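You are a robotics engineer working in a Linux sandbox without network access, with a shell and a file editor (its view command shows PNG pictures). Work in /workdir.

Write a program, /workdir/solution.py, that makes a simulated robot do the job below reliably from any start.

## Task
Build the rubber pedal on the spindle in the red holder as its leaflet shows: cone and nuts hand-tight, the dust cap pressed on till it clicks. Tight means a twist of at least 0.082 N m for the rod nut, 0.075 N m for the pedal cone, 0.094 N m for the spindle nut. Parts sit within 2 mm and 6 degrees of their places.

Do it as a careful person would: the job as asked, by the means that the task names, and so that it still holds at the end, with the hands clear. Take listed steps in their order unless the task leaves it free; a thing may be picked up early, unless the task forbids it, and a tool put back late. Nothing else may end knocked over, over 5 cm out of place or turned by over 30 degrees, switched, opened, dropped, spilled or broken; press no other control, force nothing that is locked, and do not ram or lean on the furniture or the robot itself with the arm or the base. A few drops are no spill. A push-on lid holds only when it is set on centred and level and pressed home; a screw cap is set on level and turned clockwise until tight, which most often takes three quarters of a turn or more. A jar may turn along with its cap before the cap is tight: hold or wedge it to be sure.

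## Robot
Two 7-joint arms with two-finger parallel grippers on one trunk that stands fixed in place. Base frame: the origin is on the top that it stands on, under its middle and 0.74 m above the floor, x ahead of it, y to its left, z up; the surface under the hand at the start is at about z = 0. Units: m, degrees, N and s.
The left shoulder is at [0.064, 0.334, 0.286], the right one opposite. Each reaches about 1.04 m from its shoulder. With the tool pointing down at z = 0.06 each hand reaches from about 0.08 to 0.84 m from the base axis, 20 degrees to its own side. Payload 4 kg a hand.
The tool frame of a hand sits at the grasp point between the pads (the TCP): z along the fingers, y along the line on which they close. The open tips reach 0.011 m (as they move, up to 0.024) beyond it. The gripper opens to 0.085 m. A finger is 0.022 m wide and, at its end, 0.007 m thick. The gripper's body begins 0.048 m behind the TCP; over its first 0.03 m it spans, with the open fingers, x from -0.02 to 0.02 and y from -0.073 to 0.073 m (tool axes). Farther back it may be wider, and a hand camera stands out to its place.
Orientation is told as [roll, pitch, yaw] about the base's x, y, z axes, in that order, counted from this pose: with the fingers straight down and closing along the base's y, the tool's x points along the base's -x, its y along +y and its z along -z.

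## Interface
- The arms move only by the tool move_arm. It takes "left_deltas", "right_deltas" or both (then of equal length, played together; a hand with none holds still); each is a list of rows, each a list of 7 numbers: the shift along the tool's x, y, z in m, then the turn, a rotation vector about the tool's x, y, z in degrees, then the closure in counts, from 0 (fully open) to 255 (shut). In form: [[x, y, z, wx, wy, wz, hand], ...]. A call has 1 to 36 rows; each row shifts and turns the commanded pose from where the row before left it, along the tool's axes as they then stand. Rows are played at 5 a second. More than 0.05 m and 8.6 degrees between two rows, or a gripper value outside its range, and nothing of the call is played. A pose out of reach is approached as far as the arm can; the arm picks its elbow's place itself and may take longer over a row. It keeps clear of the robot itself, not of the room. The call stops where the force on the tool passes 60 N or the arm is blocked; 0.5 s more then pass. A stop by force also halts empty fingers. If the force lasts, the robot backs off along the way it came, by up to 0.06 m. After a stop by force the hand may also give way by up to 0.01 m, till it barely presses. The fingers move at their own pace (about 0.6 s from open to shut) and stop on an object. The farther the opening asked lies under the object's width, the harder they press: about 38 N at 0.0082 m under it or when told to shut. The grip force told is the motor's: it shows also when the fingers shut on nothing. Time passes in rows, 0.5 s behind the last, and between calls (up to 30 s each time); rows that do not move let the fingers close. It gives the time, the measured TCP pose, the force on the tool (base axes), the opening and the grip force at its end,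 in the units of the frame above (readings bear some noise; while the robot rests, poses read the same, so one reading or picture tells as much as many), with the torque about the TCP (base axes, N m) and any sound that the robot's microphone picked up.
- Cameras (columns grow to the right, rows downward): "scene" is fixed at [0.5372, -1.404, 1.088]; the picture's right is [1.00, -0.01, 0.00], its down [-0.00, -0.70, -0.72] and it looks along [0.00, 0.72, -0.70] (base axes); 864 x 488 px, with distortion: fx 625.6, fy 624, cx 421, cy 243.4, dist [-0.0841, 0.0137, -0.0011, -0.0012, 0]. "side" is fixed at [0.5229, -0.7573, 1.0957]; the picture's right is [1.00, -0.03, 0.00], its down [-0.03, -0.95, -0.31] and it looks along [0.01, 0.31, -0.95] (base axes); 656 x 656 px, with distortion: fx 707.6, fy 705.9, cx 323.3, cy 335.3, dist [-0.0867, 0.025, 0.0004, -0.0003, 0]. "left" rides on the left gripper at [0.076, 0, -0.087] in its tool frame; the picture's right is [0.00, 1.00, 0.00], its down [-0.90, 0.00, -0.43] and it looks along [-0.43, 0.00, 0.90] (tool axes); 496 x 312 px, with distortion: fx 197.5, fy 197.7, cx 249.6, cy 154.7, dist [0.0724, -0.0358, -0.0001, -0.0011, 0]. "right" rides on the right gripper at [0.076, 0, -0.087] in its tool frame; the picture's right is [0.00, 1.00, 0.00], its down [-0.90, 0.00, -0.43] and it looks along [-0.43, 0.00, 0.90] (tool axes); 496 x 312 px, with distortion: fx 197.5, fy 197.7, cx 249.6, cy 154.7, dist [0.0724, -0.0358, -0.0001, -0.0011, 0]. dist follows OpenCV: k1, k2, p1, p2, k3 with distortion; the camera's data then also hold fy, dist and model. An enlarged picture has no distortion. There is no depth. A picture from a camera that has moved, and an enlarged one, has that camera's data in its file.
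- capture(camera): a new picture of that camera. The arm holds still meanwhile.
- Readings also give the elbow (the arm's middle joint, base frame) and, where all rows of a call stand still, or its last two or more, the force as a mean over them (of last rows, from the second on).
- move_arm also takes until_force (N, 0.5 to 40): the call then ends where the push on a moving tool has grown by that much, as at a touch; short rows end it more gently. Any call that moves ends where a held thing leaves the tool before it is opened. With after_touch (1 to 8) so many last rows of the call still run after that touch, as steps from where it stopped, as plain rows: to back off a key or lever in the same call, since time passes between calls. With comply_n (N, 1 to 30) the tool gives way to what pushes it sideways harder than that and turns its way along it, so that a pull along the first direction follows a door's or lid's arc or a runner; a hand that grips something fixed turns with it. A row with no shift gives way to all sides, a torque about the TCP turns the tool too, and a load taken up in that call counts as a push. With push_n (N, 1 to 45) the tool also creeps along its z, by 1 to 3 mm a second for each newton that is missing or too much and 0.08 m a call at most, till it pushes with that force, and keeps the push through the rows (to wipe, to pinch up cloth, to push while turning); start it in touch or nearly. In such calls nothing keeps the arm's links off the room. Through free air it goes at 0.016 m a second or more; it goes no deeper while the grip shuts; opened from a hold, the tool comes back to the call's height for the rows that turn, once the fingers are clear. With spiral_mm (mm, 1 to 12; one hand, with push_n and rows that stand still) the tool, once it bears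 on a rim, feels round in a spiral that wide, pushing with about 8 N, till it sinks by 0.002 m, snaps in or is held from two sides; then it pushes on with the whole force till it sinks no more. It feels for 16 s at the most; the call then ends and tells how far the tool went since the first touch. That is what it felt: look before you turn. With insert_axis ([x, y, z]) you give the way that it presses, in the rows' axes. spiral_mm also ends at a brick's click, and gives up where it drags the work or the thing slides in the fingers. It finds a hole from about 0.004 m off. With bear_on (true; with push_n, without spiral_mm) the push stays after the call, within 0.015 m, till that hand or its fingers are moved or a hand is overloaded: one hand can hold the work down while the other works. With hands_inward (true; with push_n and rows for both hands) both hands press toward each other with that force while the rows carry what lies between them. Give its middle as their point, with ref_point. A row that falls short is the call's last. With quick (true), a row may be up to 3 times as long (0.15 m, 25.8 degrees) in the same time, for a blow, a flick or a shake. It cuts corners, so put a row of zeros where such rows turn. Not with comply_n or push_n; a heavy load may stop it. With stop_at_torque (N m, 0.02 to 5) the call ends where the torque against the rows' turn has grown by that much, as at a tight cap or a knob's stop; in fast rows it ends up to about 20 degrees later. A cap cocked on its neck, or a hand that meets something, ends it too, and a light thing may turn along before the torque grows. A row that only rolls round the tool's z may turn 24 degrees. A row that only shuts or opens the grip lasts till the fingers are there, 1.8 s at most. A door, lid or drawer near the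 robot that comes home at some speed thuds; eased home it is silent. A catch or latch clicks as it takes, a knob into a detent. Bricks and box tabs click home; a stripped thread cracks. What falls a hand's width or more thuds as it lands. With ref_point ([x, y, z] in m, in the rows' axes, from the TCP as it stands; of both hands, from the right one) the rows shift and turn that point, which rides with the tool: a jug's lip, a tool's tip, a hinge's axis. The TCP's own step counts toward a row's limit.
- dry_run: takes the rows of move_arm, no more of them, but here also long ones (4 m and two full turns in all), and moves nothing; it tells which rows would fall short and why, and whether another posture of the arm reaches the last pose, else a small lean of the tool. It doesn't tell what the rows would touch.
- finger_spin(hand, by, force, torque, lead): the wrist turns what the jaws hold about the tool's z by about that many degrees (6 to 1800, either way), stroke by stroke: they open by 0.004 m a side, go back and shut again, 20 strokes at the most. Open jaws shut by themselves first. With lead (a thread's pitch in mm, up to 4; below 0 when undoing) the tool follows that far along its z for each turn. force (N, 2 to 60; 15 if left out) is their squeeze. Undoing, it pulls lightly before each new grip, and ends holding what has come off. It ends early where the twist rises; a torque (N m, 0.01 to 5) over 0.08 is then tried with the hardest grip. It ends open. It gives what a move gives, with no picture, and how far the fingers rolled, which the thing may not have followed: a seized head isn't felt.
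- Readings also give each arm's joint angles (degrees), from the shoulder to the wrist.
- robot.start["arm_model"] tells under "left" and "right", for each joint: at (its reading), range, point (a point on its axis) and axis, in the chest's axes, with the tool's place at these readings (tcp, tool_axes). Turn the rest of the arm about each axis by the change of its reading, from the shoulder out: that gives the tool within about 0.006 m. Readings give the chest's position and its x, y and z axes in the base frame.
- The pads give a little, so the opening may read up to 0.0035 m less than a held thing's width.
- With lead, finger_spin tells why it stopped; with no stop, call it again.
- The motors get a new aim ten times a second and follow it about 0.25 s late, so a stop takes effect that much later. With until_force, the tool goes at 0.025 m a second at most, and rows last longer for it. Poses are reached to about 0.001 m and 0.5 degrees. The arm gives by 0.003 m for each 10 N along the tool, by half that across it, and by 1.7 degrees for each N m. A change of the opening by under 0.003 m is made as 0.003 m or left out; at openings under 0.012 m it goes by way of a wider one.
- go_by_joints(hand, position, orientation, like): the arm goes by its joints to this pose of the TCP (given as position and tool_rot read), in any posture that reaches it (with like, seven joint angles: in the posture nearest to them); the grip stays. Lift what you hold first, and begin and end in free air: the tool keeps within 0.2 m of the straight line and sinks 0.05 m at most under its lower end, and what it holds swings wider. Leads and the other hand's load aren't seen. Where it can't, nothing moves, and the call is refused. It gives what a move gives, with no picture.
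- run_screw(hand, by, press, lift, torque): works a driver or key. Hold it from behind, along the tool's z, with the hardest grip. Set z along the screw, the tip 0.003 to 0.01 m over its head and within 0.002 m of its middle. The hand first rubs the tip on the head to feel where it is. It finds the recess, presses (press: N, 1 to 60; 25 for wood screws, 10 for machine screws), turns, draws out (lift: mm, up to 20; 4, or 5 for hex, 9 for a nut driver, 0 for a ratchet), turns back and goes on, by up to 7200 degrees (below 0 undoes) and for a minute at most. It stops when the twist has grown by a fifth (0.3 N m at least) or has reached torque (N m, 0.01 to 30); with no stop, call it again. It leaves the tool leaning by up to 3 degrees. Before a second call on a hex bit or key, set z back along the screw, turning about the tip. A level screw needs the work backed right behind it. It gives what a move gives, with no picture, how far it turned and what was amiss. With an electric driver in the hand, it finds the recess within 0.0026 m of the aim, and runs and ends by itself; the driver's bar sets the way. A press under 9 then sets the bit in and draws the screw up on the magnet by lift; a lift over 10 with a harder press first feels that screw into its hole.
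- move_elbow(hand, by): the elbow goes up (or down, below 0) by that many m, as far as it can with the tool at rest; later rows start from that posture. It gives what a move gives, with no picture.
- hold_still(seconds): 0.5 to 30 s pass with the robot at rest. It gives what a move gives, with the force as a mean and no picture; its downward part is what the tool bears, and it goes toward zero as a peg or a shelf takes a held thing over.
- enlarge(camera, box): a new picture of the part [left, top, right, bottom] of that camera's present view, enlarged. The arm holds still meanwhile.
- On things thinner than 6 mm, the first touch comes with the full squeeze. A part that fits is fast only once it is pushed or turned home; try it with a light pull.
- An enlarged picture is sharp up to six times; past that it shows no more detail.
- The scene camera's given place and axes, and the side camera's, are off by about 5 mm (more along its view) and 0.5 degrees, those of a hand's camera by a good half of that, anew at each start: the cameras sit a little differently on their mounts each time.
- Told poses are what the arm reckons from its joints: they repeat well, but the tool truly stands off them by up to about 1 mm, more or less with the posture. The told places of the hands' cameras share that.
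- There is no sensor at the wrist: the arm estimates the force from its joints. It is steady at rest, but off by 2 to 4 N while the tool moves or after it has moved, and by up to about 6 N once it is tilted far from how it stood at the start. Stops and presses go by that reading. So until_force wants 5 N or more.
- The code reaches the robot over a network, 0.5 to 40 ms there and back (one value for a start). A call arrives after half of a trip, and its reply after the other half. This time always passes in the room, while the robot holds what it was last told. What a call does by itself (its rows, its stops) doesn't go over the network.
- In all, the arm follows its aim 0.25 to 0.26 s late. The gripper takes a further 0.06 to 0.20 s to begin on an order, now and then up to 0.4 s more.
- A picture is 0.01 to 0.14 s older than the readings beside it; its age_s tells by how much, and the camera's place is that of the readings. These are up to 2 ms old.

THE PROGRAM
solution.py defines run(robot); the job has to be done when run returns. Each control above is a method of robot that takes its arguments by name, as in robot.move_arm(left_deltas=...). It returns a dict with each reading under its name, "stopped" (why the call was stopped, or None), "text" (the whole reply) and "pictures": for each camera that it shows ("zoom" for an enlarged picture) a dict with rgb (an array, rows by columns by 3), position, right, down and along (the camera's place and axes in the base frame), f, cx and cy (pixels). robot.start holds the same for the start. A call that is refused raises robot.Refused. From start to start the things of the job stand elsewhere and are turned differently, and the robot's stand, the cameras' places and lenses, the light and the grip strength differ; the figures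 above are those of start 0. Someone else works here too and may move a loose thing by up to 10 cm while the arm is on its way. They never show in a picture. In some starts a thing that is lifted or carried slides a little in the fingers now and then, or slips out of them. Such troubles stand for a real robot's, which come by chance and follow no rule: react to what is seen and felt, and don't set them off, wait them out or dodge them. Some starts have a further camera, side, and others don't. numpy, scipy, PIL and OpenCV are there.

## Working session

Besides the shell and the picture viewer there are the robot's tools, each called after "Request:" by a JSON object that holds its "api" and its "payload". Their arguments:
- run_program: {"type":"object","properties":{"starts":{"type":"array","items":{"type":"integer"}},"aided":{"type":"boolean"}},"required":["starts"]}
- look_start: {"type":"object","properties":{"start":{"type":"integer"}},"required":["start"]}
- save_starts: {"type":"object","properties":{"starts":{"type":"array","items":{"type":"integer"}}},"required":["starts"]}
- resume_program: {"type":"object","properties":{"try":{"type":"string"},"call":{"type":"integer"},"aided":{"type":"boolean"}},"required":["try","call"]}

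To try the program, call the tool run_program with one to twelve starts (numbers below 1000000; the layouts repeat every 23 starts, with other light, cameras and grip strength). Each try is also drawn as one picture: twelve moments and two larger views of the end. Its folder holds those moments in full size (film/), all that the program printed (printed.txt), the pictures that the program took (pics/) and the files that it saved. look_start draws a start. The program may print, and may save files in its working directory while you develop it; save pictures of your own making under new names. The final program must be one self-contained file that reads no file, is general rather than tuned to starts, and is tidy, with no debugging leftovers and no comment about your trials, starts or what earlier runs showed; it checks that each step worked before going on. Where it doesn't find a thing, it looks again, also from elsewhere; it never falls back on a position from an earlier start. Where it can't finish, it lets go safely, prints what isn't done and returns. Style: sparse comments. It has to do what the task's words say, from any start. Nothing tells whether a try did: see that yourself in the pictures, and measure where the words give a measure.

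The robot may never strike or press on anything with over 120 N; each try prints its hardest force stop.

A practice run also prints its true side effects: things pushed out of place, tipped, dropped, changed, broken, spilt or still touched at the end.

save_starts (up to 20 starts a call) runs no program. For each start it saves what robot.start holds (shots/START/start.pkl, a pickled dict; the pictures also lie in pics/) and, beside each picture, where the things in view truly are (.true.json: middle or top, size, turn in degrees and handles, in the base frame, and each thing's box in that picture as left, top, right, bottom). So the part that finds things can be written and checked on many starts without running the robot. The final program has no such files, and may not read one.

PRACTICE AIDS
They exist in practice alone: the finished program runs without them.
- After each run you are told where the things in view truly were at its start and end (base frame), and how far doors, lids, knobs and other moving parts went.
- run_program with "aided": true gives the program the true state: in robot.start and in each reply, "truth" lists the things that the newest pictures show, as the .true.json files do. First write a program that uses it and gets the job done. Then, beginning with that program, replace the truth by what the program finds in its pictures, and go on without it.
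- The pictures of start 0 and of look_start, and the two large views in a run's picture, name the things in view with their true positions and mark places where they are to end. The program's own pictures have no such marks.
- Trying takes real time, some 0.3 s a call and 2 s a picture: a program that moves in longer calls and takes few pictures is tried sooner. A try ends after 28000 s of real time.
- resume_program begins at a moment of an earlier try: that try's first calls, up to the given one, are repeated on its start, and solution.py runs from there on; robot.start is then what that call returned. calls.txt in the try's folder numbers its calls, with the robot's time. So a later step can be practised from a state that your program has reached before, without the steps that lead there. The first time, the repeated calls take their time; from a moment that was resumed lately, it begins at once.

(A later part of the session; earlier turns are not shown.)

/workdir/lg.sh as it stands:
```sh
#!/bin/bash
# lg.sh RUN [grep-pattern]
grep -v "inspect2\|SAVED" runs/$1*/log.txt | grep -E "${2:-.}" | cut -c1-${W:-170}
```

```bash
cd /workdir && cat src/f_finding.py src/g_handling.py
```

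```text
# The leaflet is an A3 board that leans back by 30 degrees; its frame is in the middle of its lower edge.

SLOPE = Pose([0, 0, 3], turn([-30, 0, 0]))


def leaflet_rim(margin):
    x, z = 210 + margin, -margin
    return SLOPE(np.vstack([line((-x, 0, z), (x, 0, z), 30, 0.02), *(line((s * x, 0, 0), (s * x, 0, 150), 10, 0.05) for s in (-1, 1))])[:, :3])


def leaflet_solids(pose):
    back = [(0, 150 - y, 211, y, 0, 0, 258 - 3.46 * y) for y in (15, 30, 45, 60, 72)]
    return solids(pose @ SLOPE, (0, 2, 211, 4, 0, -2, 298)) + solids(pose, *back)


STATIONS = [(200, -40, 15, 20), (40, -80, 15, 10), (80, -160, 90, 10), (80, 0, 90, 20), (-280, -120, 60, 10),
            (-320, 70, 45, 20), (-340, 30, 0, 10)]


class Finder(Bench):
    """Finds the leaflet and the loose parts."""

    def __init__(self, robot):
        super().__init__(robot)
        self.green, self.rejected = None, []

    def greenness(self, view, points):
        return np.exp(-0.5 * (((view.tones(points) - self.green)[..., 1:] / 0.09) ** 2).sum(-1))

    def likeness(self, view, kind, pose):
        off = np.maximum(np.median(view.tones(pose(kind.face)), 0) - self.green, [-9, -9, -0.7]) - kind.tone
        return np.exp(-0.5 * ((off / [0.5, 0.13, 0.2]) ** 2).sum())

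    def find_leaflet(self, views):
        ring = self.holder(np.vstack([circle(radius, 0)[:, :3] for radius in (80, 100, 120)]))
        self.green = np.median(np.vstack([view.tones(ring)[view.inside(view.project(ring))] for view in views]), 0)
        best = vec(0, 180, 0)
        for half, step in (((150, 100, 30), (15, 10, 3)), ((16, 12, 4), (2, 2, 1))):
            options = best + lattice(*map(steps, half, step))
            poses = [self.holder @ Pose([u, v, 0], about_z(yaw)) for u, v, yaw in options]
            inner, outer = (np.array([pose(rim) for pose in poses]) for rim in (leaflet_rim(-step[1]), leaflet_rim(step[1])))
            scores = sum(((self.greenness(view, outer) - self.greenness(view, inner))
                          * view.inside(view.project(inner)) * view.inside(view.project(outer))).mean(1) for view in views)
            best = options[scores.argmax()]
        log('leaflet', best, scores.max())
        if scores.max() < 0.5:
            raise Trouble('the leaflet was not found')
        leaflet = poses[scores.argmax()]
        self.scenery['leaflet'] = leaflet_solids(leaflet) + solids(leaflet, (0, 400, 900, 200, 0, 0, 1200))

    def merit(self, views, kind, pose):
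        """Refines the pose in each view that shows it; returns the best, and how sure the best two are of the part."""
        found = []
        for view in views:
            if view.inside(view.project(pose(kind.face)), 8).all() and not self.hidden(pose(kind.face[:1]), view.camera.p, self.parts).any():
                seen, share = fit_pose([view], kind.outline, pose, [1, 1, 0.1, 0, 0, 3 * bool(kind.period)], reaches=(3, 2))
                model = placed(kind.outline(seen.inverse()(view.camera.p)), seen)
                found.append((seen, view.agreement(model, 0.5) * self.likeness(view, kind, seen)))
        found = sorted(found, key=lambda f: -f[1])[:2] or [(pose, 0.)]
        return found[0][0], 0.7 * found[0][1] + 0.3 * found[-1][1] * (0.8 if len(found) == 1 else 1)

    def candidates(self, views, kind, rest):
        """The places in the panoramas that look like the part, the likeliest first."""
        model = kind.outline(400 * UP)
        size = np.linalg.norm(model[:, :2], axis=1).max()
        pixel = np.clip(size / 20, 0.6, 1.5)
        yaws = np.arange(0, kind.period or 1, min(12, 130 * pixel / size))
        found = []
        for view in views:
            near, far = view.on_level(view.size * [[0.5, 1], [0.5, 0]], model[0, 2])
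            frame = Pose((near + far) / 2 * [1, 1, 0] + (self.holder.p[2] + rest) * UP, about_z(bearing(far - near)))
            peaks = view.matches(model, frame, (np.linalg.norm(far - near) / 2, 380), pixel, yaws, 60)
            peaks = [(pose, score * self.likeness(view, kind, pose)) for pose, score in peaks]
            peaks = [peak for peak in peaks if peak[1] > 0.1 and not self.hidden(peak[0](kind.face[:1]), view.camera.p, self.parts).any()]
            found += [self.merit(views, kind, pose) for pose, _ in sorted(peaks, key=lambda peak: -peak[1])[:5]]
        return sorted(found, key=lambda f: -f[1])

    def survey(self, shift=(0, 0, 0)):
        """Panoramas of the whole bench, from stations in the holder's frame: x, y, heading and tilt."""
        views = []
        self.hand.grip(85)
        for x, y, heading, tilt in STATIONS:
            tool = self.camera.tool_for(self.holder(vec(x, y, 420) + shift), [self.holder.yaw + heading, tilt, 0])
            if self.hand.reaches(tool) and self.space().clearance(tool) > 20:
                self.travel(tool)
                views.append(self.camera.panorama())
        return views

    def gather(self, views, wanted, fallen=False):
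        """Adds parts to the known ones until there are as many of each kind as wanted, the surest first."""
        found = [(kind, pose, merit - max(0, np.linalg.norm(pose.p - self.holder.p) - 330) / 1000)
                 for kind in set(wanted) for rest in {kind.rest, kind.rest * (not fallen)} for pose, merit in self.candidates(views, kind, rest)]
        for kind, pose, merit in sorted(found, key=lambda f: -f[2]):
            if merit > 0.3 and kind in wanted and self.vacant(kind, pose):
                log('found', kind.name, pose.p, pose.yaw, merit)
                self.parts.append(Part(kind, pose))
                wanted.remove(kind)

    def vacant(self, kind, pose):
        rows = self.scenery['holder'] + [row for part in self.parts for row in part.solids()]
        footprints = np.array(rows)
        footprints[:, 14] = 200
        return distances(pose(kind.face), footprints).min() > 0 and not any(
            kind is other and np.linalg.norm(pose.p - place) < 5 for other, place in self.rejected)

    def take_stock(self):
        wanted = [kind for kind, count in KIT.items() for _ in range(count)]
        for shift in ((0, 0, 0), (-50, -40, -50), (40, -30, -30)):
            views = self.survey(shift)
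            if 'leaflet' not in self.scenery:
                self.find_leaflet(views)
            self.gather(views, wanted)
            if not wanted:
                return
        raise Trouble('not found: ' + ', '.join(kind.name for kind in wanted))

    def find_again(self, part):
        """Looks for a part that is not where it was: first round that place, then all over the bench."""
        kind, place = part.kind, part.pose.p * [1, 1, 0]
        out = toward(bearing(place - self.hand.shoulder))
        self.parts.remove(part)
        self.hand.grip(85)
        wanted, views = [kind], []
        for aside in (-60, 60):
            self.overlook(place + aside * out + 70 * UP, 300, aside=-70 * out, without=self.parts)
            views.append(self.camera.panorama())
        self.gather(views, wanted, True)
        for shift in ((0, 0, 0), (-50, -40, -50)):
            if wanted:
                self.gather(self.survey(shift), wanted, True)
        if wanted:
            raise Trouble(f'the {kind.name} was not found again')
        return self.parts[-1]


def grip_for(kind, heading, width, tilt, roll=0.):
    """The part's pose in the tool's frame. Of a tilted pad only the lower corner reaches the part."""
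    s, c = np.sin(np.radians(tilt)), np.cos(np.radians(tilt))
    if kind.depth < 22 * s:
        x, back = kind.depth / (2 * s) - 11, kind.depth / (2 * c)
    else:
        x, back = 0., (kind.depth - 11 * s) / c
    R = attitude([heading, tilt, roll])
    return Pose(kind.pinch * UP - R @ [x, 0, tip_reach(width) - back], R).inverse()


class Place:
    """Where a part goes: its seat, the height at which it meets its guide, and the guide's outline and pose."""

    def __init__(self, seat, entry, outline, guide):
        self.seat, self.entry, self.outline, self.guide = seat, entry, outline, guide


class Handler(Finder):
    """Picks parts up and brings them over their places."""

    def sight(self, part, heading):
        """Measures a loose part from above; returns the view if it is there."""
        kind = part.kind
        self.overlook(part.top, 185, heading, without=[part])
        view = self.camera.look(part.pose(kind.hull), 12)
        turns = [a + b for a in (range(0, 360, 90) if kind is BLOCK else [0]) for b in steps(6 * bool(kind.period), 6)]
        outline = self.visible(kind.outline, part.pose, [part])
        pose, share = spot(view, outline, part.pose, 8, [1, 1, 0.3, 0, 0, 3 * bool(kind.period)], turns)
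        log('sight', kind.name, pose.p, pose.yaw, share, self.likeness(view, kind, pose), show=(view, outline, pose))
        if share > 0.38 and self.likeness(view, kind, pose) > 0.03:
            part.lay(pose)
            return view
        return None

    def seatings(self, kind, grip, width, seat):
        """The ways to hold the part at its seat: cost, the part's pose, and how far above it the hand must let go."""
        space, options = Space(self.hand, self.obstacles(), width + 6), []
        for yaw in np.arange(0, 360, kind.period or 15):
            pose = seat @ Pose([0, 0, 0], about_z(yaw))
            tool = pose @ grip.inverse()
            if not (self.hand.reaches(tool, 4) and self.hand.reaches(tool.moved((160 - seat.p[2]) * UP), 4)):
                continue
            for above in (0, 2, 4, 6, 9, 12, 15, 18, 22, 26, 30, 35, 40, 45):
                room = space.clearance(tool.moved(above * UP))
                if room > 1.5:
                    twist = abs(self.hand.posture(tool)[2])
                    options.append((2 * above + 3 * max(0, 4 - room) + twist / 15 + max(0, twist - 120) / 3, pose, above))
                    break
        return sorted(options, key=lambda o: o[0])

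    def plan_grip(self, part, seat):
        """The best way to take the part: its pose in the tool's frame, and the width between the pads."""
        kind, options = part.kind, []
        rolls = steps(12 * (kind is OUTER_PLATE), 4)
        for (heading, width, awkward), tilt, roll in itertools.product(kind.holds, range(0, 70, 5), rolls):
            grip = grip_for(kind, heading, width, tilt, roll)
            tool = part.pose @ grip.inverse()
            if self.hand.reaches(tool, 3) and self.hand.reaches(tool.moved(30 * UP), 3):
                twist = abs(self.hand.posture(tool)[2])
                cost = tilt / 2 + 8 * abs(roll) + twist / 20 + max(0, twist - 130) / 3 + awkward
                options.append((cost, grip, width, tool, (heading * bool(kind.period), tilt, roll)))
        best, spaces, seated = (np.inf,), {}, {}
        for cost, grip, width, tool, key in sorted(options, key=lambda o: o[0]):
            if cost >= best[0]:
                break
            if key not in seated:
                seated[key] = min((o[0] for o in self.seatings(kind, grip, width, seat)), default=np.inf)
            cost += seated[key]
            if cost < best[0]:
                space = spaces.setdefault(width, Space(self.hand, self.obstacles([part]), width + 11))
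                room = min(space.clearance(tool), 2 * space.clearance(tool.moved(30 * UP)) - 4)
                blind = self.hidden(part.pose(kind.face[::3]), tool(self.camera.mount.p) + 18 * UP, [part]).mean()
                cost += 4 * max(0, 9 - room) + 15 * blind if room > 1 else np.inf
                best = min(best, (cost, grip, width, room), key=lambda o: o[0])
        if best[0] == np.inf:
            raise Trouble(f'the {kind.name} cannot be reached')
        log('grip', kind.name, best[0], angles_of((part.pose @ best[1].inverse()).R), best[2], 'room', best[3])
        return best[1:3]

    def fetch(self, kind, seat):
        """Takes up the nearest loose part of the kind."""
        part = min((part for part in self.parts if part.kind is kind and not part.fitted),
                   key=lambda part: np.linalg.norm(part.pose.p - self.hand.shoulder))
        for _ in range(4):
            above = self.sight(part, None)
            if above:
                return self.pick(part, seat, above)
            self.rejected.append((kind, part.pose.p))
            part = self.find_again(part)
        raise Trouble(f'the {kind.name} was not found again')

    def pick(self, part, seat, above):
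        hand, kind = self.hand, part.kind
        grip, width = self.plan_grip(part, seat)
        hand.grip(width + 11)
        lift = (kind.height - kind.pinch + kind.depth + 10) * UP
        self.travel((part.pose @ grip.inverse()).moved(lift))
        view = self.camera.look(part.pose(kind.hull), 5)
        outline = self.visible(kind.outline, part.pose, [part])
        near, share = spot(view, outline, part.pose, 2, [1, 1, 0.3, 0, 0, 2 * bool(kind.period)])
        log('hover', near.p - part.pose.p, share, show=(view, outline, near))
        if share < 0.3:
            raise Trouble(f'the {kind.name} has been moved')
        start = Pose((near.p + part.pose.p) / 2, near.R)
        part.pose, share = fit_pose([above, view], outline, start, [1, 1, 1, 0, 0, 2 * bool(kind.period)])
        log('both', part.pose.p, part.pose.yaw, share)
        tool = part.pose @ grip.inverse()
        hand.settle(tool.moved(lift), 0.5)
        for _ in range(2):
            if not hand.shift(tool.p - hand.pose.p, 3, until_force=8):
                break
        log('at', tool.inverse()(hand.pose.p))
        if np.linalg.norm(hand.pose.p - tool.p) > 2.2:
            raise Trouble(f'the hand met something on its way to the {kind.name}')
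        before = hand.pose
        hand.grip(max(width - 10, 0))
        log('gap', hand.gap, hand.squeeze, hand.force)
        self.width = width
        if not self.holding():
            raise Trouble(f'the {kind.name} was not gripped')
        self.held, self.grip = part, before.inverse() @ part.pose
        self.grip.p[1] -= self.grip(kind.pinch * UP)[1]
        self.check_grip(lifted=False)
        hand.shift((35 if kind is REFLECTOR else 14) * UP, 3)
        self.check_grip()

    def holding(self):
        return max(self.width - 4.5, 1.2) < self.hand.gap < self.width + 2.5

    def check_grip(self, lifted=True):
        """Measures how the part sits in the fingers. Once lifted, it may have slid down or swung about the pads."""
        kind = self.held.kind
        if not self.holding():
            raise Trouble(f'the {kind.name} has slipped out')
        hull = (self.hand.pose @ self.grip)(kind.hull)
        view = self.camera.look(np.vstack([hull, hull - 8 * UP]), 6)
        tool, grip = view.told @ self.camera.told.inverse(), self.grip
        pose, pivot, axes = tool @ grip, kind.pinch * UP, tool.R

        def outline(eye):
            model = kind.outline(eye)
            x, y, z = np.abs(grip(model[:, :3]).T)
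            return model[(y < self.hand.gap / 2 - 0.7) | (x > 12) | (z > tip_reach(self.hand.gap))]

        if lifted:
            drops = lattice([0], [0], np.arange(2, -kind.height + kind.pinch - kind.depth - 2, -0.5))
            for axis, half in ((axes[:, 1], 24), (UP, 6 * bool(kind.period))):
                starts = [pose.turned(angle * axis, pose(pivot)) for angle in steps(half, 2)]
                moved, score = search(view, outline, starts, drops, 1.5)
                if score > search(view, outline, [pose], drops[2:7], 1.5)[1] + 0.1:
                    pose, _ = fit_pose([view], outline, moved, [1, 0.4, 1, 0.5, 2, 1], pivot, (4, 3, 2.5, 2), axes)
            spread = [0.3, 0.3, 1, 0.5, 0.5, 1]
        else:
            pose, _ = search(view, outline, [pose], lattice(steps(2, 0.25), steps(1, 0.25), [0]) @ axes.T, 2.)
            spread = [1, 0.6, 0.02, 0.5, 0.3, 1]
        pose, share = fit_pose([view], outline, pose, spread, pivot, (4, 3, 2.5, 2), axes)
        self.grip = tool.inverse() @ pose
        log('held', self.grip(pivot) - grip(pivot), Rotation.from_matrix(self.grip.R @ grip.R.T).as_rotvec(degrees=True), share, self.hand.gap, '| true', true_offset(self, pose), show=(view, outline, pose))

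    def bring(self, place):
        """Holds the part just over its guide. Returns its pose at the seat, and how far above that to let go."""
        hand, kind = self.hand, self.held.kind
        options = self.seatings(kind, self.grip, self.width, place.seat)
        if not options:
            raise Trouble(f'the {kind.name} cannot be set on as it is held')
        _, pose, above = options[0]
        log('seat', angles_of((pose @ self.grip.inverse()).R), above)
        points = place.guide(place.outline(300 * UP)[:, :3])
        self.travel(self.lookout((pose @ self.grip.inverse()).R, points))
        view = self.camera.look(points, 5)
        seen, share = spot(view, place.outline, place.guide, 2.5, [1, 1, 0.3, 0, 0, 2 * (kind in (OUTER_PLATE, REFLECTOR))])
        log('target', seen.p - place.guide.p, wrap(seen.yaw - place.guide.yaw), share, show=(view, place.outline, seen))
        if share > 0.4:
            pose = seen @ place.guide.inverse() @ pose
        hover = pose.moved((self.holder.p[2] + place.entry + 5 - pose.p[2]) * UP)
        self.travel((hover @ self.grip.inverse()).moved(6 * UP))
        self.check_grip()
        hand.settle(hover @ self.grip.inverse())
        log('settled', (hand.pose @ self.grip).p - hover.p)
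        return pose, above

    def lookout(self, R, points):
        """A pose of the tool from which the camera sees the points past the load, as steeply as may be."""
        space, middle = self.space(), points.mean(0)
        load = self.grip(self.held.kind.hull)
        blind = self.camera.pixel(Pose([0, 0, 0]), np.vstack([load, finger_points(self.hand.gap)]))
        heading = angles_of(R)[0]
        for out, aside, up in sorted(lattice(range(0, 130, 10), (0, -25, 25, -50, 50), range(125, 290, 15)),
                                     key=lambda o: np.hypot(o[0], o[1]) + o[2] / 4):
            eye = middle + about_z(heading) @ [out, aside, up]
            tool = Pose(eye - R @ self.camera.mount.p, R)
            uv = self.camera.pixel(tool, points[::4])
            if uv[:, 1].min() > 12 and np.linalg.norm(uv[:, None] - blind, axis=2).min() > 10:
                if self.hand.reaches(tool, 2) and space.clearance(tool) > 15 and space.lowest(tool) > 105:
                    return tool
        raise Trouble('the pedal cannot be seen past the part')

    def height(self):
        return (self.hand.pose @ self.grip).p[2] - self.holder.p[2]

    def sink(self, z, step=1.):
        """Lowers the held part to the height z; tells whether it got there."""
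        for _ in range(4):
            before = self.height()
            stopped = self.hand.shift((z - before) * UP, step, until_force=8)
            log('sink', z, '->', (self.hand.pose @ self.grip).p - self.holder.p, self.hand.force, stopped)
            if not self.holding():
                raise Trouble(f'the {self.held.kind.name} has slipped out')
            if not stopped or before - self.height() < 2 or self.height() < z + 1.5:
                break
        return self.height() < z + 1.8

    def enter(self, z, depth):
        """Threads the part on at the height z, feeling round a little if it stands on the guide's end."""
        hand = self.hand
        start, angles = hand.aim, hand.angles
        for offset in ((0, 0), (1.5, 0), (-1.5, 0), (0, 1.5), (0, -1.5), (3, 0), (-3, 0)):
            if any(offset):
                hand.play(hand.rows(start + about_z(angles[0]) @ [*offset, 0], angles, 3) + hand.rest(1))
            if self.sink(z - depth) or self.height() < z - 3:
                return
        raise Trouble(f'the {self.held.kind.name} does not go on')

    def let_go(self):
        self.hand.grip(self.width + 6)
        self.held.pose, self.held = self.hand.pose @ self.grip, None
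        self.rise()

    def rise(self):
        """Draws the hand straight up until it is clear of the pedal."""
        tool = self.space().raised(self.hand.pose, 160.)
        self.hand.shift((tool.p[2] - self.hand.pose.p[2]) * UP, 8)
```

```bash
cd /workdir && cat src/h_building.py exp/dev.py exp/full.py
```

```text
TWIST = 0.16
THREAD_STARTS = {ROD_NUT: 116., CONE: 117.5, SPINDLE_NUT: 135.8}


class Builder(Handler):
    """Takes the leaflet's steps, and checks each one."""

    def fitted(self, kind):
        return [part for part in self.parts if part.kind is kind and part.fitted]

    def on_spindle(self, z):
        return Place(self.holder.moved(z * UP), SPINDLE_TOP, SPINDLE, self.holder)

    def on_rod(self, side, z):
        plate = self.fitted(INNER_PLATE)[0].pose
        out = self.holder.R @ about_z(side)
        rod = max((plate([x, 0, 0]) for x in (-ROD, ROD)), key=lambda foot: foot @ out[:, 0])
        return Place(Pose([*rod[:2], self.holder.p[2] + z], out), 38 + ROD_TOP, ROD_END, Pose(rod, out))

    def in_slot(self, side):
        block = max((part.pose for part in self.fitted(BLOCK)), key=lambda pose: pose.p @ toward(self.holder.yaw + side))
        return Place(block @ Pose([9.2, 0, 15]), 107, block_top_outline, block)

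    def over_rods(self):
        plate = self.fitted(INNER_PLATE)[0].pose
        return Place(plate.moved(69 * UP), SPINDLE_TOP, rods_outline, plate)

    def steps(self):
        """Each step: the kind of part, what gives its place, and what sets it there."""
        sides = (0, 180)
        return [(SEAL, lambda: self.on_spindle(30), self.slide_on),
                (RACE, lambda: self.on_spindle(34), self.slide_on),
                (INNER_PLATE, lambda: self.on_spindle(38), self.slide_on),
                (BARREL, lambda: self.on_spindle(41), self.slide_on),
                *((BLOCK, lambda side=side: self.on_rod(side, 41), self.slide_on) for side in sides),
                *((REFLECTOR, lambda side=side: self.in_slot(side), self.slot_in) for side in sides),
                (OUTER_PLATE, self.over_rods, self.lay_on),
                *((ROD_NUT, lambda side=side: self.on_rod(side, 110), self.screw_on) for side in sides),
                (CUP, lambda: self.on_spindle(107), self.slide_on),
                (RACE, lambda: self.on_spindle(112.7), self.slide_on),
                (CONE, lambda: self.on_spindle(114.7), self.screw_on),
                (WASHER, lambda: self.on_spindle(128.2), self.slide_on),
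                (SPINDLE_NUT, lambda: self.on_spindle(130.2), self.screw_on),
                (CAP, lambda: self.on_spindle(112), self.press_on)]

    def seat(self, z, above):
        """Lowers the threaded part and lets it go; if it hangs short of its seat, it is worked in first."""
        hand = self.hand
        if self.height() > z + above + 8:
            self.sink(z + above + 4, 3)
        self.sink(z + above - 2 * (above == 0))
        if self.height() > z + above + 1.8:
            middle = hand.aim - 2 * UP
            hand.play([row for a in range(0, 721, 45) for row in hand.rows(middle + 1.3 * toward(a), hand.angles, 5)]
                      + hand.rows(middle, hand.angles, 5), until_force=12)
            self.sink(z + above - 2 * (above == 0))
        self.let_go()

    def slide_on(self, place):
        pose, above = self.bring(place)
        self.enter(place.entry, min(6, place.entry - (pose.p - self.holder.p)[2] - above))
        self.seat((pose.p - self.holder.p)[2], above)
        return pose

    def slot_in(self, place):
        """The reflector comes down outside the slot's back and is then drawn in behind the lips."""
        pose, above = self.bring(place)
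        out = place.guide.R[:, 0]
        self.sink(105)
        self.hand.shift(-2 * out, 1)
        self.sink(99)
        if self.height() > 101.5:
            raise Trouble('the reflector does not go in')
        self.hand.shift(out - UP, 1)
        self.sink(56 + above, 2)
        self.let_go()
        return pose.moved(-out)

    def lay_on(self, place):
        pose, above = self.bring(place)
        self.sink(127, 3)
        self.hand.settle(pose.moved(18 * UP) @ self.grip.inverse())
        self.enter(38 + ROD_TOP, 6)
        self.seat(107, above)
        return pose

    def screw_on(self, place):
        part, start = self.held, THREAD_STARTS[self.held.kind]
        pose, above = self.bring(place)
        seat = (pose.p - self.holder.p)[2]
        self.enter(place.entry, min(6, place.entry - start + 1))
        self.seat(max(start, seat + above), 0)
        self.tighten(part, pose, start - seat)
        return pose

    def tighten(self, part, pose, turns):
        """Runs the part down its thread, of 1 mm a turn, with the hand upright, till it is tight."""
        hand, kind = self.hand, part.kind
        ahead = bearing(pose.p - hand.shoulder)
        heading, width, _ = min(kind.holds, key=lambda hold: 9 * hold[2] + abs(wrap(pose.yaw + hold[0] - ahead - 45)))
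        tool = pose @ grip_for(kind, heading, width, 0).inverse()
        hand.grip(width + 8)
        self.travel(tool.moved((turns + 14) * UP))
        hand.settle(tool.moved((turns + 14) * UP))
        start, angles, rolled, stops = hand.aim - 14 * UP, hand.angles, 0., 0
        for _ in range(int(turns) + 6):
            hand.play(hand.rows(start - min(rolled / 360, turns) * UP, angles, 3) + hand.rest(1))
            reply = hand.read(self.robot.finger_spin(hand=hand.side, by=720, lead=1., torque=TWIST))
            hand.sync()
            log('spin', reply['fingers rolled'], reply['strokes'], reply['stopped'], hand.pose.p - tool.p, hand.angles - angles, hand.gap)
            rolled += reply['fingers rolled']
            stops = stops + 1 if 'torque' in str(reply['stopped']) else 0
            if stops == 2:
                break
        hand.play(hand.rows(hand.aim + 2 * UP, vec(hand.angles[0], 0, 0), 3))
        self.rise()
        if stops < 2:
            raise Trouble(f'the {kind.name} does not come tight')

    def press_on(self, place):
        hand = self.hand
        pose, above = self.bring(place)
        hand.heard = ''
        self.sink(123, 3)
        self.enter(118, 5)
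        self.seat(113, 0)
        hand.grip(0)
        tool = Pose(pose.p + (CAP.height + tip_reach(0) + 8) * UP, attitude([bearing(pose.p - hand.shoulder), 0, 0]))
        self.travel(tool)
        for force in (22, 38):
            if 'snap' not in hand.heard and 'click' not in hand.heard:
                hand.shift(-(tool.p[2] - hand.aim[2] + 25) * UP, 1, until_force=force)
                log('press', hand.force, hand.pose.p - tool.p, hand.heard)
                hand.move(tool)
        self.rise()
        if 'snap' not in hand.heard and 'click' not in hand.heard:
            raise Trouble('the dust cap did not click')
        return pose

    def inspect(self, part, seat):
        """Measures a part on the pedal, from above and aslant; tells whether it sits at its seat."""
        kind, views = part.kind, []
        part.pose = seat
        self.hand.grip(85)
        for aside in (0, -95):
            self.overlook(seat.p * [1, 1, 0] + 150 * UP, 130, self.holder.yaw + 90 * (aside > 0) + 45, aside * self.holder.R[:, 1], self.parts)
            views.append(self.camera.look(np.vstack([seat(kind.hull), part.top + 12 * UP]), 6))
        outline = self.visible(rods_outline if kind is INNER_PLATE else kind.outline, seat, [part])
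        turning = 3 * bool(kind.period)
        pose, _ = spot(views[0], outline, seat, 3, [1, 1, 0, 0, 0, turning], steps(30 if kind.period == 60 else 2 * turning, 6))
        pose, _ = search(views[1], outline, [pose], lattice([0], [0], np.arange(-3, 14, 0.4)), 1.5)
        pose, share = fit_pose(views, outline, pose, [1, 1, 2, 0, 0, turning])
        off = pose.p - seat.p
        log('inspect', kind.name, off, wrap(pose.yaw - seat.yaw), share, show=(views[0], outline, pose))
        log('inspect2', show=(views[1], outline, pose))
        part.pose = Pose([*pose.p[:2], seat.p[2]], pose.R)
        return share > 0.3 and np.linalg.norm(off[:2]) < 2.5 and abs(off[2]) < 2

    def take_step(self, kind, place, action):
        if not self.held:
            self.fetch(kind, place.seat)
        part = self.held
        pose = action(place)
        part.fitted = True
        if not self.inspect(part, pose):
            log('INSPECT FAILED', kind.name, loud=True)

    def recover(self):
        self.hand.wait()
        self.hand.sync()
        if self.held and not self.holding():
            self.held.pose, self.held = Pose((self.hand.pose @ self.grip).p * [1, 1, 0]), None
        if not self.held:
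            self.hand.grip(self.hand.gap + 6)
        self.rise()


import pickle, time, sys, os
np.set_printoptions(suppress=True,precision=2,linewidth=200)
VIEWS=[]; SHOWN=[]; LABEL=['']; CALLS=[0]; ROBOT=[None]
def _recorded(f):
    def g(self,*a,**k):
        v=f(self,*a,**k); v.label=LABEL[0]; v.gap=self.hand.gap; v.q=self.hand.joints
        VIEWS.append(dict(jpg=cv2.imencode('.jpg',v.rgb,[1,97,cv2.IMWRITE_JPEG_SAMPLING_FACTOR,cv2.IMWRITE_JPEG_SAMPLING_FACTOR_444])[1],f=v.f,cx=v.centre[0],cy=v.centre[1],position=v.told.p/1000,right=v.told.R[:,0],down=v.told.R[:,1],along=v.told.R[:,2],label=v.label,gap=v.gap,q=v.q,p=self.hand.pose.p,R=self.hand.pose.R,cp=self.correction.p,cR=self.correction.R))
        v.n=len(VIEWS)-1; VIEWS[-1]['truth']=getattr(self.hand.robot,'seen',None) if 'seen' in self.hand.robot.__dict__ else None; VIEWS[-1]['call']=CALLS[0]
        return v
    return g
Camera.look=_recorded(Camera.look); Camera.panorama=_recorded(Camera.panorama)
LOG=open('log.txt','w')
def log(*a,show=None,loud=False):
    t=' '.join(f'{x:.2f}' if isinstance(x,(float,np.floating)) else str(x) for x in a)
    if show:
        v,o,p=show; VIEWS[v.n]['label']+=' '+str(a[0]); VIEWS[v.n]['pose']=(p.p,p.R); t+=f' #{v.n}'
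        VIEWS[v.n]['model']=v.project(placed(o(p.inverse()(v.camera.p)),p)[:,:3])
    LOG.write(f'[{CALLS[0]}] {t}\n'); LOG.flush()
    if loud: print(t)
def dump(**k):
    pickle.dump(VIEWS,open('views.pkl','wb')); pickle.dump(k,open('extra.pkl','wb'))
class Counted:
    def __init__(s,r): s.r=r; s.start=r.start; s.Refused=r.Refused; s.truth={}; s.last=None; ROBOT[0]=s
    def __getattr__(s,n):
        f=getattr(s.r,n)
        def g(**k):
            CALLS[0]+=1; o=f(**k); s.last=o if 'time_s' in o else s.last
            if o.get('heard'): log('HEARD',o['heard'])
            if o.get('stopped') and n!='finger_spin' and 'push on the tool' not in o['stopped']: log('STOPPED',n,o['stopped'])
            if 'truth' in o and n=='enlarge':
                for t in o['truth']: s.truth.setdefault(t['name'],[]).append((CALLS[0],t['centre'],t['yaw'],t['tilt']))
                if VIEWS is not None: s.seen=o['truth']
            return o
        return g
KINDS={k.name:k for k in list(globals().values()) if isinstance(k,Kind)}
def pk(p): return None if p is None else (p.p,p.R)
def save(job,name):
    pickle.dump(dict(calls=CALLS[0],corr=pk(job.camera.correction),holder=pk(job.holder),scenery=job.scenery,parts=[(p.kind.name,pk(p.pose),p.fitted,p.support) for p in job.parts],green=job.green,
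      held=job.parts.index(job.held) if job.held else None,grip=pk(job.grip),width=getattr(job,'width',0),aim=job.hand.aim,angles=job.hand.angles,count=job.hand.count,
      start={k:v for k,v in job.robot.start.items()}),open(f'state_{name}.pkl','wb'))
    log('SAVED',name,'call',CALLS[0])
def restore(cls,robot,path):
    s=pickle.load(open('/workdir/runs/'+path,'rb')); now=robot.start; robot.start=s['start']; job=cls(robot); CALLS[0]=s['calls']
    job.hand.read(now if 'right_position' in now else robot.hold_still(seconds=0.5)); job.hand.aim,job.hand.angles,job.hand.count=s['aim'],s['angles'],s['count']
    job.camera.correction=Pose(*s['corr']); job.holder=Pose(*s['holder']); job.scenery=s['scenery']; job.width=s['width']
    job.green=s['green']
    for n,p,f,sup in s['parts']:
        job.parts.append(Part(KINDS[n],Pose(*p))); job.parts[-1].fitted=f; job.parts[-1].support=sup
    if s['held'] is not None: job.held=job.parts[s['held']]; job.grip=Pose(*s['grip'])
    return job
TRUE={'dust seal':SEAL,'pedal ball race':RACE,'inner plate':INNER_PLATE,'pedal barrel':BARREL,'tread block':BLOCK,'pedal reflector':REFLECTOR,'outer plate':OUTER_PLATE,'race cup':CUP,'brass washer':WASHER,'rod nut':ROD_NUT,'pedal cone':CONE,'spindle nut':SPINDLE_NUT}
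def from_truth(job):
    for t in job.robot.start['truth']:
        k=TRUE.get(t['name'])
        if k: job.parts.append(Part(k,Pose([1000*t['centre'][0],1000*t['centre'][1],k.rest],about_z(t['yaw']))))
def snap(job,name,cam='scene',half=110,z=80):
    c=job.robot.start['pictures'][cam]; d=np.c_[c['right'],c['down'],c['along']].T@(job.holder.p+[0,0,z]-1000*np.array(c['position']))
    u=d[:2]/d[2]*c['f']+[c['cx'],c['cy']]; h=half/d[2]*c['f']
    o=job.robot.enlarge(camera=cam,box=[float(x) for x in (u[0]-h,u[1]-h,u[0]+h,u[1]+h)])
    cv2.imwrite(f'snap_{name}.png',o['pictures']['zoom']['rgb'][...,::-1])
    for t in o.get('truth',[]):
        q=job.holder.inverse()(1000*np.array(t['centre']))
        if np.linalg.norm(q[:2])<50 and (q[2]>100 or "all" in name): log('  true',t['name'],q.round(1),t['foot_top_z'],'yaw',wrap(t['yaw']-job.holder.yaw),'tilt',t['tilt'])
def brief(o): return ' | '.join(l for l in o['text'].splitlines() if not l.startswith(('left_','chest','right_joint','right_elbow','right_pos','right_tool','right_ft','truth')))
TRUE['pedal dust cap']=CAP
def true_offset(job,pose):
    k=job.held.kind; mid=pose([0,0,k.height/2 if k is not INNER_PLATE else 39.3])
    c=[t for t in job.robot.__dict__.get('seen',[]) if TRUE.get(t['name']) is k]
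    if not c: return None
    t=min(c,key=lambda t:np.linalg.norm(1000*np.array(t['centre'])-mid))
    return f"{job.hand.pose.R.T@(1000*np.array(t['centre'])-mid)} tilt {t['tilt']} dyaw {wrap(t['yaw']-pose.yaw,k.period or 1):.1f}"
WORLD={}
def world(job,name=None):
    if 'truth' not in job.robot.start: return
    c=job.robot.start['pictures']['scene']; d=np.c_[c['right'],c['down'],c['along']].T@(vec(640,-380,0)-1000*np.array(c['position']))
    u=d[:2]/d[2]*c['f']+[c['cx'],c['cy']]; h=430/d[2]*c['f']
    o=job.robot.r.enlarge(camera='scene',box=[float(x) for x in (u[0]-h,u[1]-h*.7,u[0]+h,u[1]+h*.6)]); CALLS[0]+=1
    if name: cv2.imwrite(f'snap_{name}.png',o['pictures']['zoom']['rgb'][...,::-1])
    if not WORLD:
        for t in job.robot.start['truth']: WORLD.setdefault(t['name'],[]).append(1000*np.array(t['centre']))
    for t in o.get('truth',[]):
        p=1000*np.array(t['centre']); old=WORLD.setdefault(t['name'],[])
        if min([np.linalg.norm(p-q) for q in old],default=9)>2:
            old.append(p); log('  WORLD',t['name'],p.round(1),'holder',job.holder.inverse()(p).round(1),'yaw',t['yaw'],'tilt',t['tilt'])
RESUME=None
def run(robot):
    import traceback
    robot=Counted(robot); job=restore(Builder,robot,RESUME) if RESUME else Builder(robot)
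    try:
        if not RESUME:
            job.park_left_hand(); job.find_holder(); job.calibrate()
            log('cal',job.camera.correction.p,job.holder.p,job.holder.yaw); LABEL[0]='pano'
            job.take_stock(); world(job); save(job,'0')
        for i,(kind,place,action) in enumerate(job.steps()):
            if i<sum(p.fitted for p in job.parts): continue
            LABEL[0]=f'{i} {kind.name}'; log('=== STEP',i,kind.name,time.process_time())
            for attempt in range(3):
                try: job.take_step(kind,place(),action); break
                except Trouble as e: log('TROUBLE',i,str(e)[:110],loud=True); world(job,f'{i}_{attempt}'); job.recover()
            else: break
            world(job); save(job,i+1)
        else: print('ALL DONE')
    except Exception as e: log('CRASH',traceback.format_exc()); print('CRASH',repr(e)[:100])
    finally: dump(truth=robot.truth,holder=pk(job.holder))
```

```bash
cd /workdir && ls runs | tail -20; ./lg.sh 026_start3 "spin|STEP|TROUBLE|inspect " | tail -60; grep SAVED runs/026_start3/log.txt | tr '\n' ' '
```

```text
022_start3
022_start4
022_start5
022_start6
022_start8
023_start0
024_start0
025_start0
026_start1
026_start10
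026_start11
026_start12
026_start2
026_start3
026_start4
026_start5
026_start6
026_start7
026_start8
026_start9
[78] found spindle nut [ 655.56 -204.78    0.46] 10.90 0.84
[79] === STEP 0 dust seal 35.45
[104] inspect dust seal [ 0.49 -0.67 -0.62] -0.00 0.89 #31
[105] === STEP 1 ball race 38.43
[136] inspect ball race [-0.25 -0.09  0.61] 0.00 0.65 #39
[137] === STEP 2 inner plate 41.30
[170] inspect inner plate [-0.15  0.1  -0.54] 0.41 0.81 #47
[171] === STEP 3 barrel 41.87
[201] inspect barrel [-0.56 -0.35  0.48] 0.00 0.68 #55
[202] === STEP 4 tread block 42.62
[228] inspect tread block [ 1.11 -0.41 -0.25] -0.33 0.68 #63
[229] === STEP 5 tread block 43.22
[262] inspect tread block [-0.49 -0.41  0.44] 0.72 0.67 #71
[263] === STEP 6 reflector 43.95
[300] inspect reflector [ 0.21 -0.69  0.09] -0.24 0.83 #79
[301] === STEP 7 reflector 44.59
[336] inspect reflector [-0.28  0.05 -0.18] 0.39 0.99 #87
[337] === STEP 8 outer plate 45.24
[368] inspect outer plate [-0.05 -0.47  0.11] -0.15 0.93 #95
[369] === STEP 9 rod nut 46.09
[399] spin 720.00 5 None [-1.22  0.37  3.76] [-180.39   -0.4     1.1 ] 19.10
[401] spin 720.00 5 None [-1.52  0.17  0.36] [-179.99    0.      0.6 ] 19.10
[403] spin 720.00 5 None [-2.22  0.47  1.66] [-179.69   -0.7     1.4 ] 19.10
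[405] spin 12.00 2 the twist at the wrist rose to the torque asked for [-0.32 -1.13  1.36] [-24.89   0.3    0.2 ] 19.10
[407] spin 32.00 2 the twist at the wrist rose to the torque asked for [-1.42 -2.03  0.36] [21.61  0.    0.7 ] 21.20
[414] inspect rod nut [ 0.26  0.01 -0.85] 23.61 0.70 #103
[415] === STEP 10 rod nut 47.08
[445] spin 720.00 5 None [0.25 0.77 4.76] [-180.03   -0.8    -0.9 ] 19.10
[447] spin 720.00 5 None [-0.95  0.07  1.36] [-179.83   -0.9    -0.1 ] 19.10
[449] spin 720.00 5 None [ 0.65 -1.03  0.76] [-180.13   -1.7    -0.8 ] 19.10
[451] spin 22.00 2 the twist at the wrist rose to the torque asked for [-0.65  0.37  0.66] [-33.13  -0.6   -0.2 ] 19.10
[453] spin 42.00 2 the twist at the wrist rose to the torque asked for [ 0.25 -0.03  0.26] [8.27 0.5  0.  ] 21.20
[460] inspect rod nut [ 0.24  0.65 -0.23] 11.09 0.72 #111
[461] === STEP 11 race cup 48.03
[487] inspect race cup [ 0.21 -0.4   0.04] -0.00 0.70 #119
[488] === STEP 12 ball race 48.90
[517] inspect ball race [ 0.02  0.11 -0.96] -0.00 0.73 #127
[518] === STEP 13 cone 50.45
[552] spin 720.00 5 None [-0.33 -0.15 -0.02] [-180.29   -0.9     0.4 ] 28.80
[554] spin 346.00 4 the twist at the wrist rose to the torque asked for [-0.13 -0.45  1.68] [-126.69   -0.8     0.2 ] 28.80
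[556] spin 2.00 2 the twist at the wrist rose to the torque asked for [-0.43 -0.75  2.28] [-8.39 -0.3   0.5 ] 28.30
[563] inspect cone [ 0.26 -0.29 -0.71] -0.00 0.70 #135
[564] === STEP 14 brass washer 51.27
[592] inspect brass washer [ 0.29 -0.38 -0.93] 0.00 0.70 #143
[593] === STEP 15 spindle nut 51.80
[595] sight spindle nut [ 655.67 -204.55    0.53] 10.86 1.00 0.96 #145
[595] grip spindle nut 7.92 [40.86  5.    0.  ] 13 room 12.88
[620] spin 720.00 5 None [0.12 0.05 4.16] [-180.1   -0.6   -0.3] 19.90
[622] spin 720.00 5 None [ 0.32  0.05 -0.84] [-180.2    0.1   -0.6] 19.90
[624] spin 681.00 6 the twist at the wrist rose to the torque asked for [-0.08 -0.65 -1.54] [-147.     0.2   -0.4] 20.40
[626] spin 3.00 2 the twist at the wrist rose to the torque asked for [ 0.02 -0.15 -1.34] [-11.    0.   -0.1] 21.20
[633] inspect spindle nut [ 0.16 -0.22 -0.44] -10.82 0.81 #151
[634]   WORLD spindle nut [ 658. -318.  133.] holder [ -0.6  -0.3 132.5] yaw -56.00 tilt 0
[634] === STEP 16 dust cap 52.68
[639] TROUBLE 16 the dust cap has been moved
[691] inspect dust cap [ 0.16 -0.3   0.02] -0.00 1.00 #164
[79] SAVED 0 call 79 [105] SAVED 1 call 105 [137] SAVED 2 call 137 [171] SAVED 3 call 171 [202] SAVED 4 call 202 [229] SAVED 5 call 229 [263] SAVED 6 call 263 [301] SAVED 7 call 301 [337] SAVED 8 call 337 [369] SAVED 9 call 369 [415] SAVED 10 call 415 [461] SAVED 11 call 461 [488] SAVED 12 call 488 [518] SAVED 13 call 518 [564] SAVED 14 call 564 [593] SAVED 15 call 593 [634] SAVED 16 call 634 [692] SAVED 17 call 692 
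```

```bash
cd /workdir && cat tmp/t35.py tmp/st.py tmp/sub.py exp/off.py; cat py vw.py
```

```text
from tmp.st import *
import sys,re
run=sys.argv[1]; show=[]; stats={}
for s in eval(sys.argv[2]):
    j=job_at(f'{run}_start{s}/state_0.pkl'); V=views(G,f'{run}_start{s}'); D=load(f'{run}_start{s}')
    d=[v.tool.inverse()@v.told for v in V[:25]]; j.camera.told=Pose(np.mean([x.p for x in d],0),Rotation.from_matrix([x.R for x in d]).mean().as_matrix())
    for v,d in zip(V,D):
        if v.label.endswith('hover'): first=True
        if not v.label.endswith('held'): continue
        k=G['KINDS'][v.label.split(' ',1)[1].rsplit(' ',1)[0]]; j.held=Part(k,Pose([0,0,0])); j.hand.pose=v.tool; j.hand.gap=j.width=v.gap; j.robot.seen=d['truth'] or []
        if first: j.grip=v.tool.inverse()@Pose(*d['pose'])
        j.camera.look=lambda *a,**kw:v; L=[]; G['log']=lambda *a,show=None:L.append((a,show)); t=time.time()
        j.check_grip(lifted=not first); a,sh=L[0]
        if not first: stats.setdefault(k.name,[]).append(np.r_[a[1],a[2],a[3],time.time()-t])
        if (not first and (np.abs(a[1]).max()>1.0 or np.abs(a[2]).max()>1.5)) or a[3]<0.4:
            print(s,v.n,k.name,first,a[1],a[2],round(a[3],2),a[6]); show.append(draw(v,placed(sh[1](sh[2].inverse()(v.camera.p)),sh[2])))
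        first=False
for k,a in stats.items(): a=np.array(a); print(f'{k:12}',len(a),'mad',1.48*np.median(np.abs(a[:,:6]),0),'share',np.sort(a[:,6])[[0,len(a)//2]],'t %.2f'%a[:,7].mean())
if show: sheet(show[:12],4,scale=0.8)
# offline job from a saved state
from tmp.sv import *
import os,types
os.makedirs('/tmp/scratch',exist_ok=True); _c=os.getcwd(); os.chdir('/tmp/scratch'); exec(open('/workdir/exp/dev.py').read(),G); os.chdir(_c)
G['log']=lambda *a,**k:print(*[round(x,2) if isinstance(x,float) else x for x in a])
def job_at(path):
    s=pickle.load(open('/workdir/runs/'+path,'rb')); r=types.SimpleNamespace(start=s['start'])
    j=G['restore'](Builder,r,path); j.hand.pose=Pose(j.hand.aim,attitude(j.hand.angles)); return j
def sub(f,a,b,n=1):
    f='/workdir/'+f; s=open(f).read(); assert s.count(a)==n,(f,a,s.count(a)); open(f,'w').write(s.replace(a,b))
# offline helpers
import pickle, sys, numpy as np, cv2
sys.path.insert(0,'/workdir')
from vw import sheet,load
def source(*names):
    return ''.join(open(f'/workdir/src/{n}.py').read() for n in names)
np.set_printoptions(suppress=True,precision=2,linewidth=200)
def views(G,run,corr=None):
    out=[]
    for i,d in enumerate(load(run)):
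        v=G['View'](d,corr or G['Pose'](d['cp'],d['cR'])); v.tool=G['Pose'](d['p'],d['R']); v.label=d['label']; v.gap=d['gap']; v.n=i; v.q=d['q']; out.append(v)
    return out
def extra(run): return pickle.load(open(f'/workdir/runs/{run}/extra.pkl','rb'))
def draw(v,*models,scale=1):
    im=cv2.resize(v.rgb,None,fx=scale,fy=scale,interpolation=cv2.INTER_CUBIC)
    for m,c in zip(models,[(0,255,0),(0,200,255),(255,0,255),(255,255,0)]*3):
        for u in v.project(m[:,:3]):
            u=(u+0.5)*scale-0.5
            if np.all(np.abs(u)<5000): cv2.circle(im,(int(u[0]*16),int(u[1]*16)),14,c,-1,cv2.LINE_AA,4)
    return im
#!/bin/bash
PYTHONPATH=/workdir:$PYTHONPATH exec python3 "$@"
import pickle,sys,cv2,numpy as np,glob
def load(run):
    V=pickle.load(open((glob.glob(f'/workdir/runs/{run}/views.pkl') or glob.glob(f'/workdir/runs/{run}*/views.pkl'))[0],'rb'))
    for v in V:
        if 'jpg' in v: v['rgb']=cv2.imdecode(v['jpg'],1)
    return V
def sheet(ims,cols,out='/workdir/tmp/m1.png',scale=1.0,labels=None):
    ims=[cv2.resize(i,None,fx=scale,fy=scale,interpolation=cv2.INTER_AREA if scale<1 else cv2.INTER_CUBIC) for i in ims]
    h=max(i.shape[0] for i in ims); w=max(i.shape[1] for i in ims)
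    M=np.zeros(((len(ims)+cols-1)//cols*h,cols*w,3),np.uint8)
    for k,i in enumerate(ims):
        i=np.ascontiguousarray(i if i.ndim==3 else np.dstack([i]*3))
        if labels: cv2.putText(i,str(labels[k]),(3,13),0,0.45,(255,255,0),1,cv2.LINE_AA)
        M[(k//cols)*h:(k//cols)*h+i.shape[0],(k%cols)*w:(k%cols)*w+i.shape[1]]=i
    cv2.imwrite(out,M[...,::-1])
def drawn(v,gamma=0.8):
    im=np.ascontiguousarray(((v['rgb']/255.)**gamma*255).astype(np.uint8))
    for u in v.get('model',[]):
        if np.abs(u).max()<2000: cv2.circle(im,(int(u[0]*16),int(u[1]*16)),10,(0,255,255),-1,cv2.LINE_AA,4)
    return im
if __name__=='__main__':
    V=load(sys.argv[1])
    if len(sys.argv)==2: print([(i,v['label']) for i,v in enumerate(V)])
    else:
        idx=[i for i in eval(sys.argv[2]) if i<len(V)]; sheet([drawn(V[i]) for i in idx],int(sys.argv[3]),scale=float(sys.argv[4]) if len(sys.argv)>4 else 1,labels=[f"{i} {V[i]['label']}" for i in idx],out=sys.argv[5] if len(sys.argv)>5 else '/workdir/tmp/m1.png')
```

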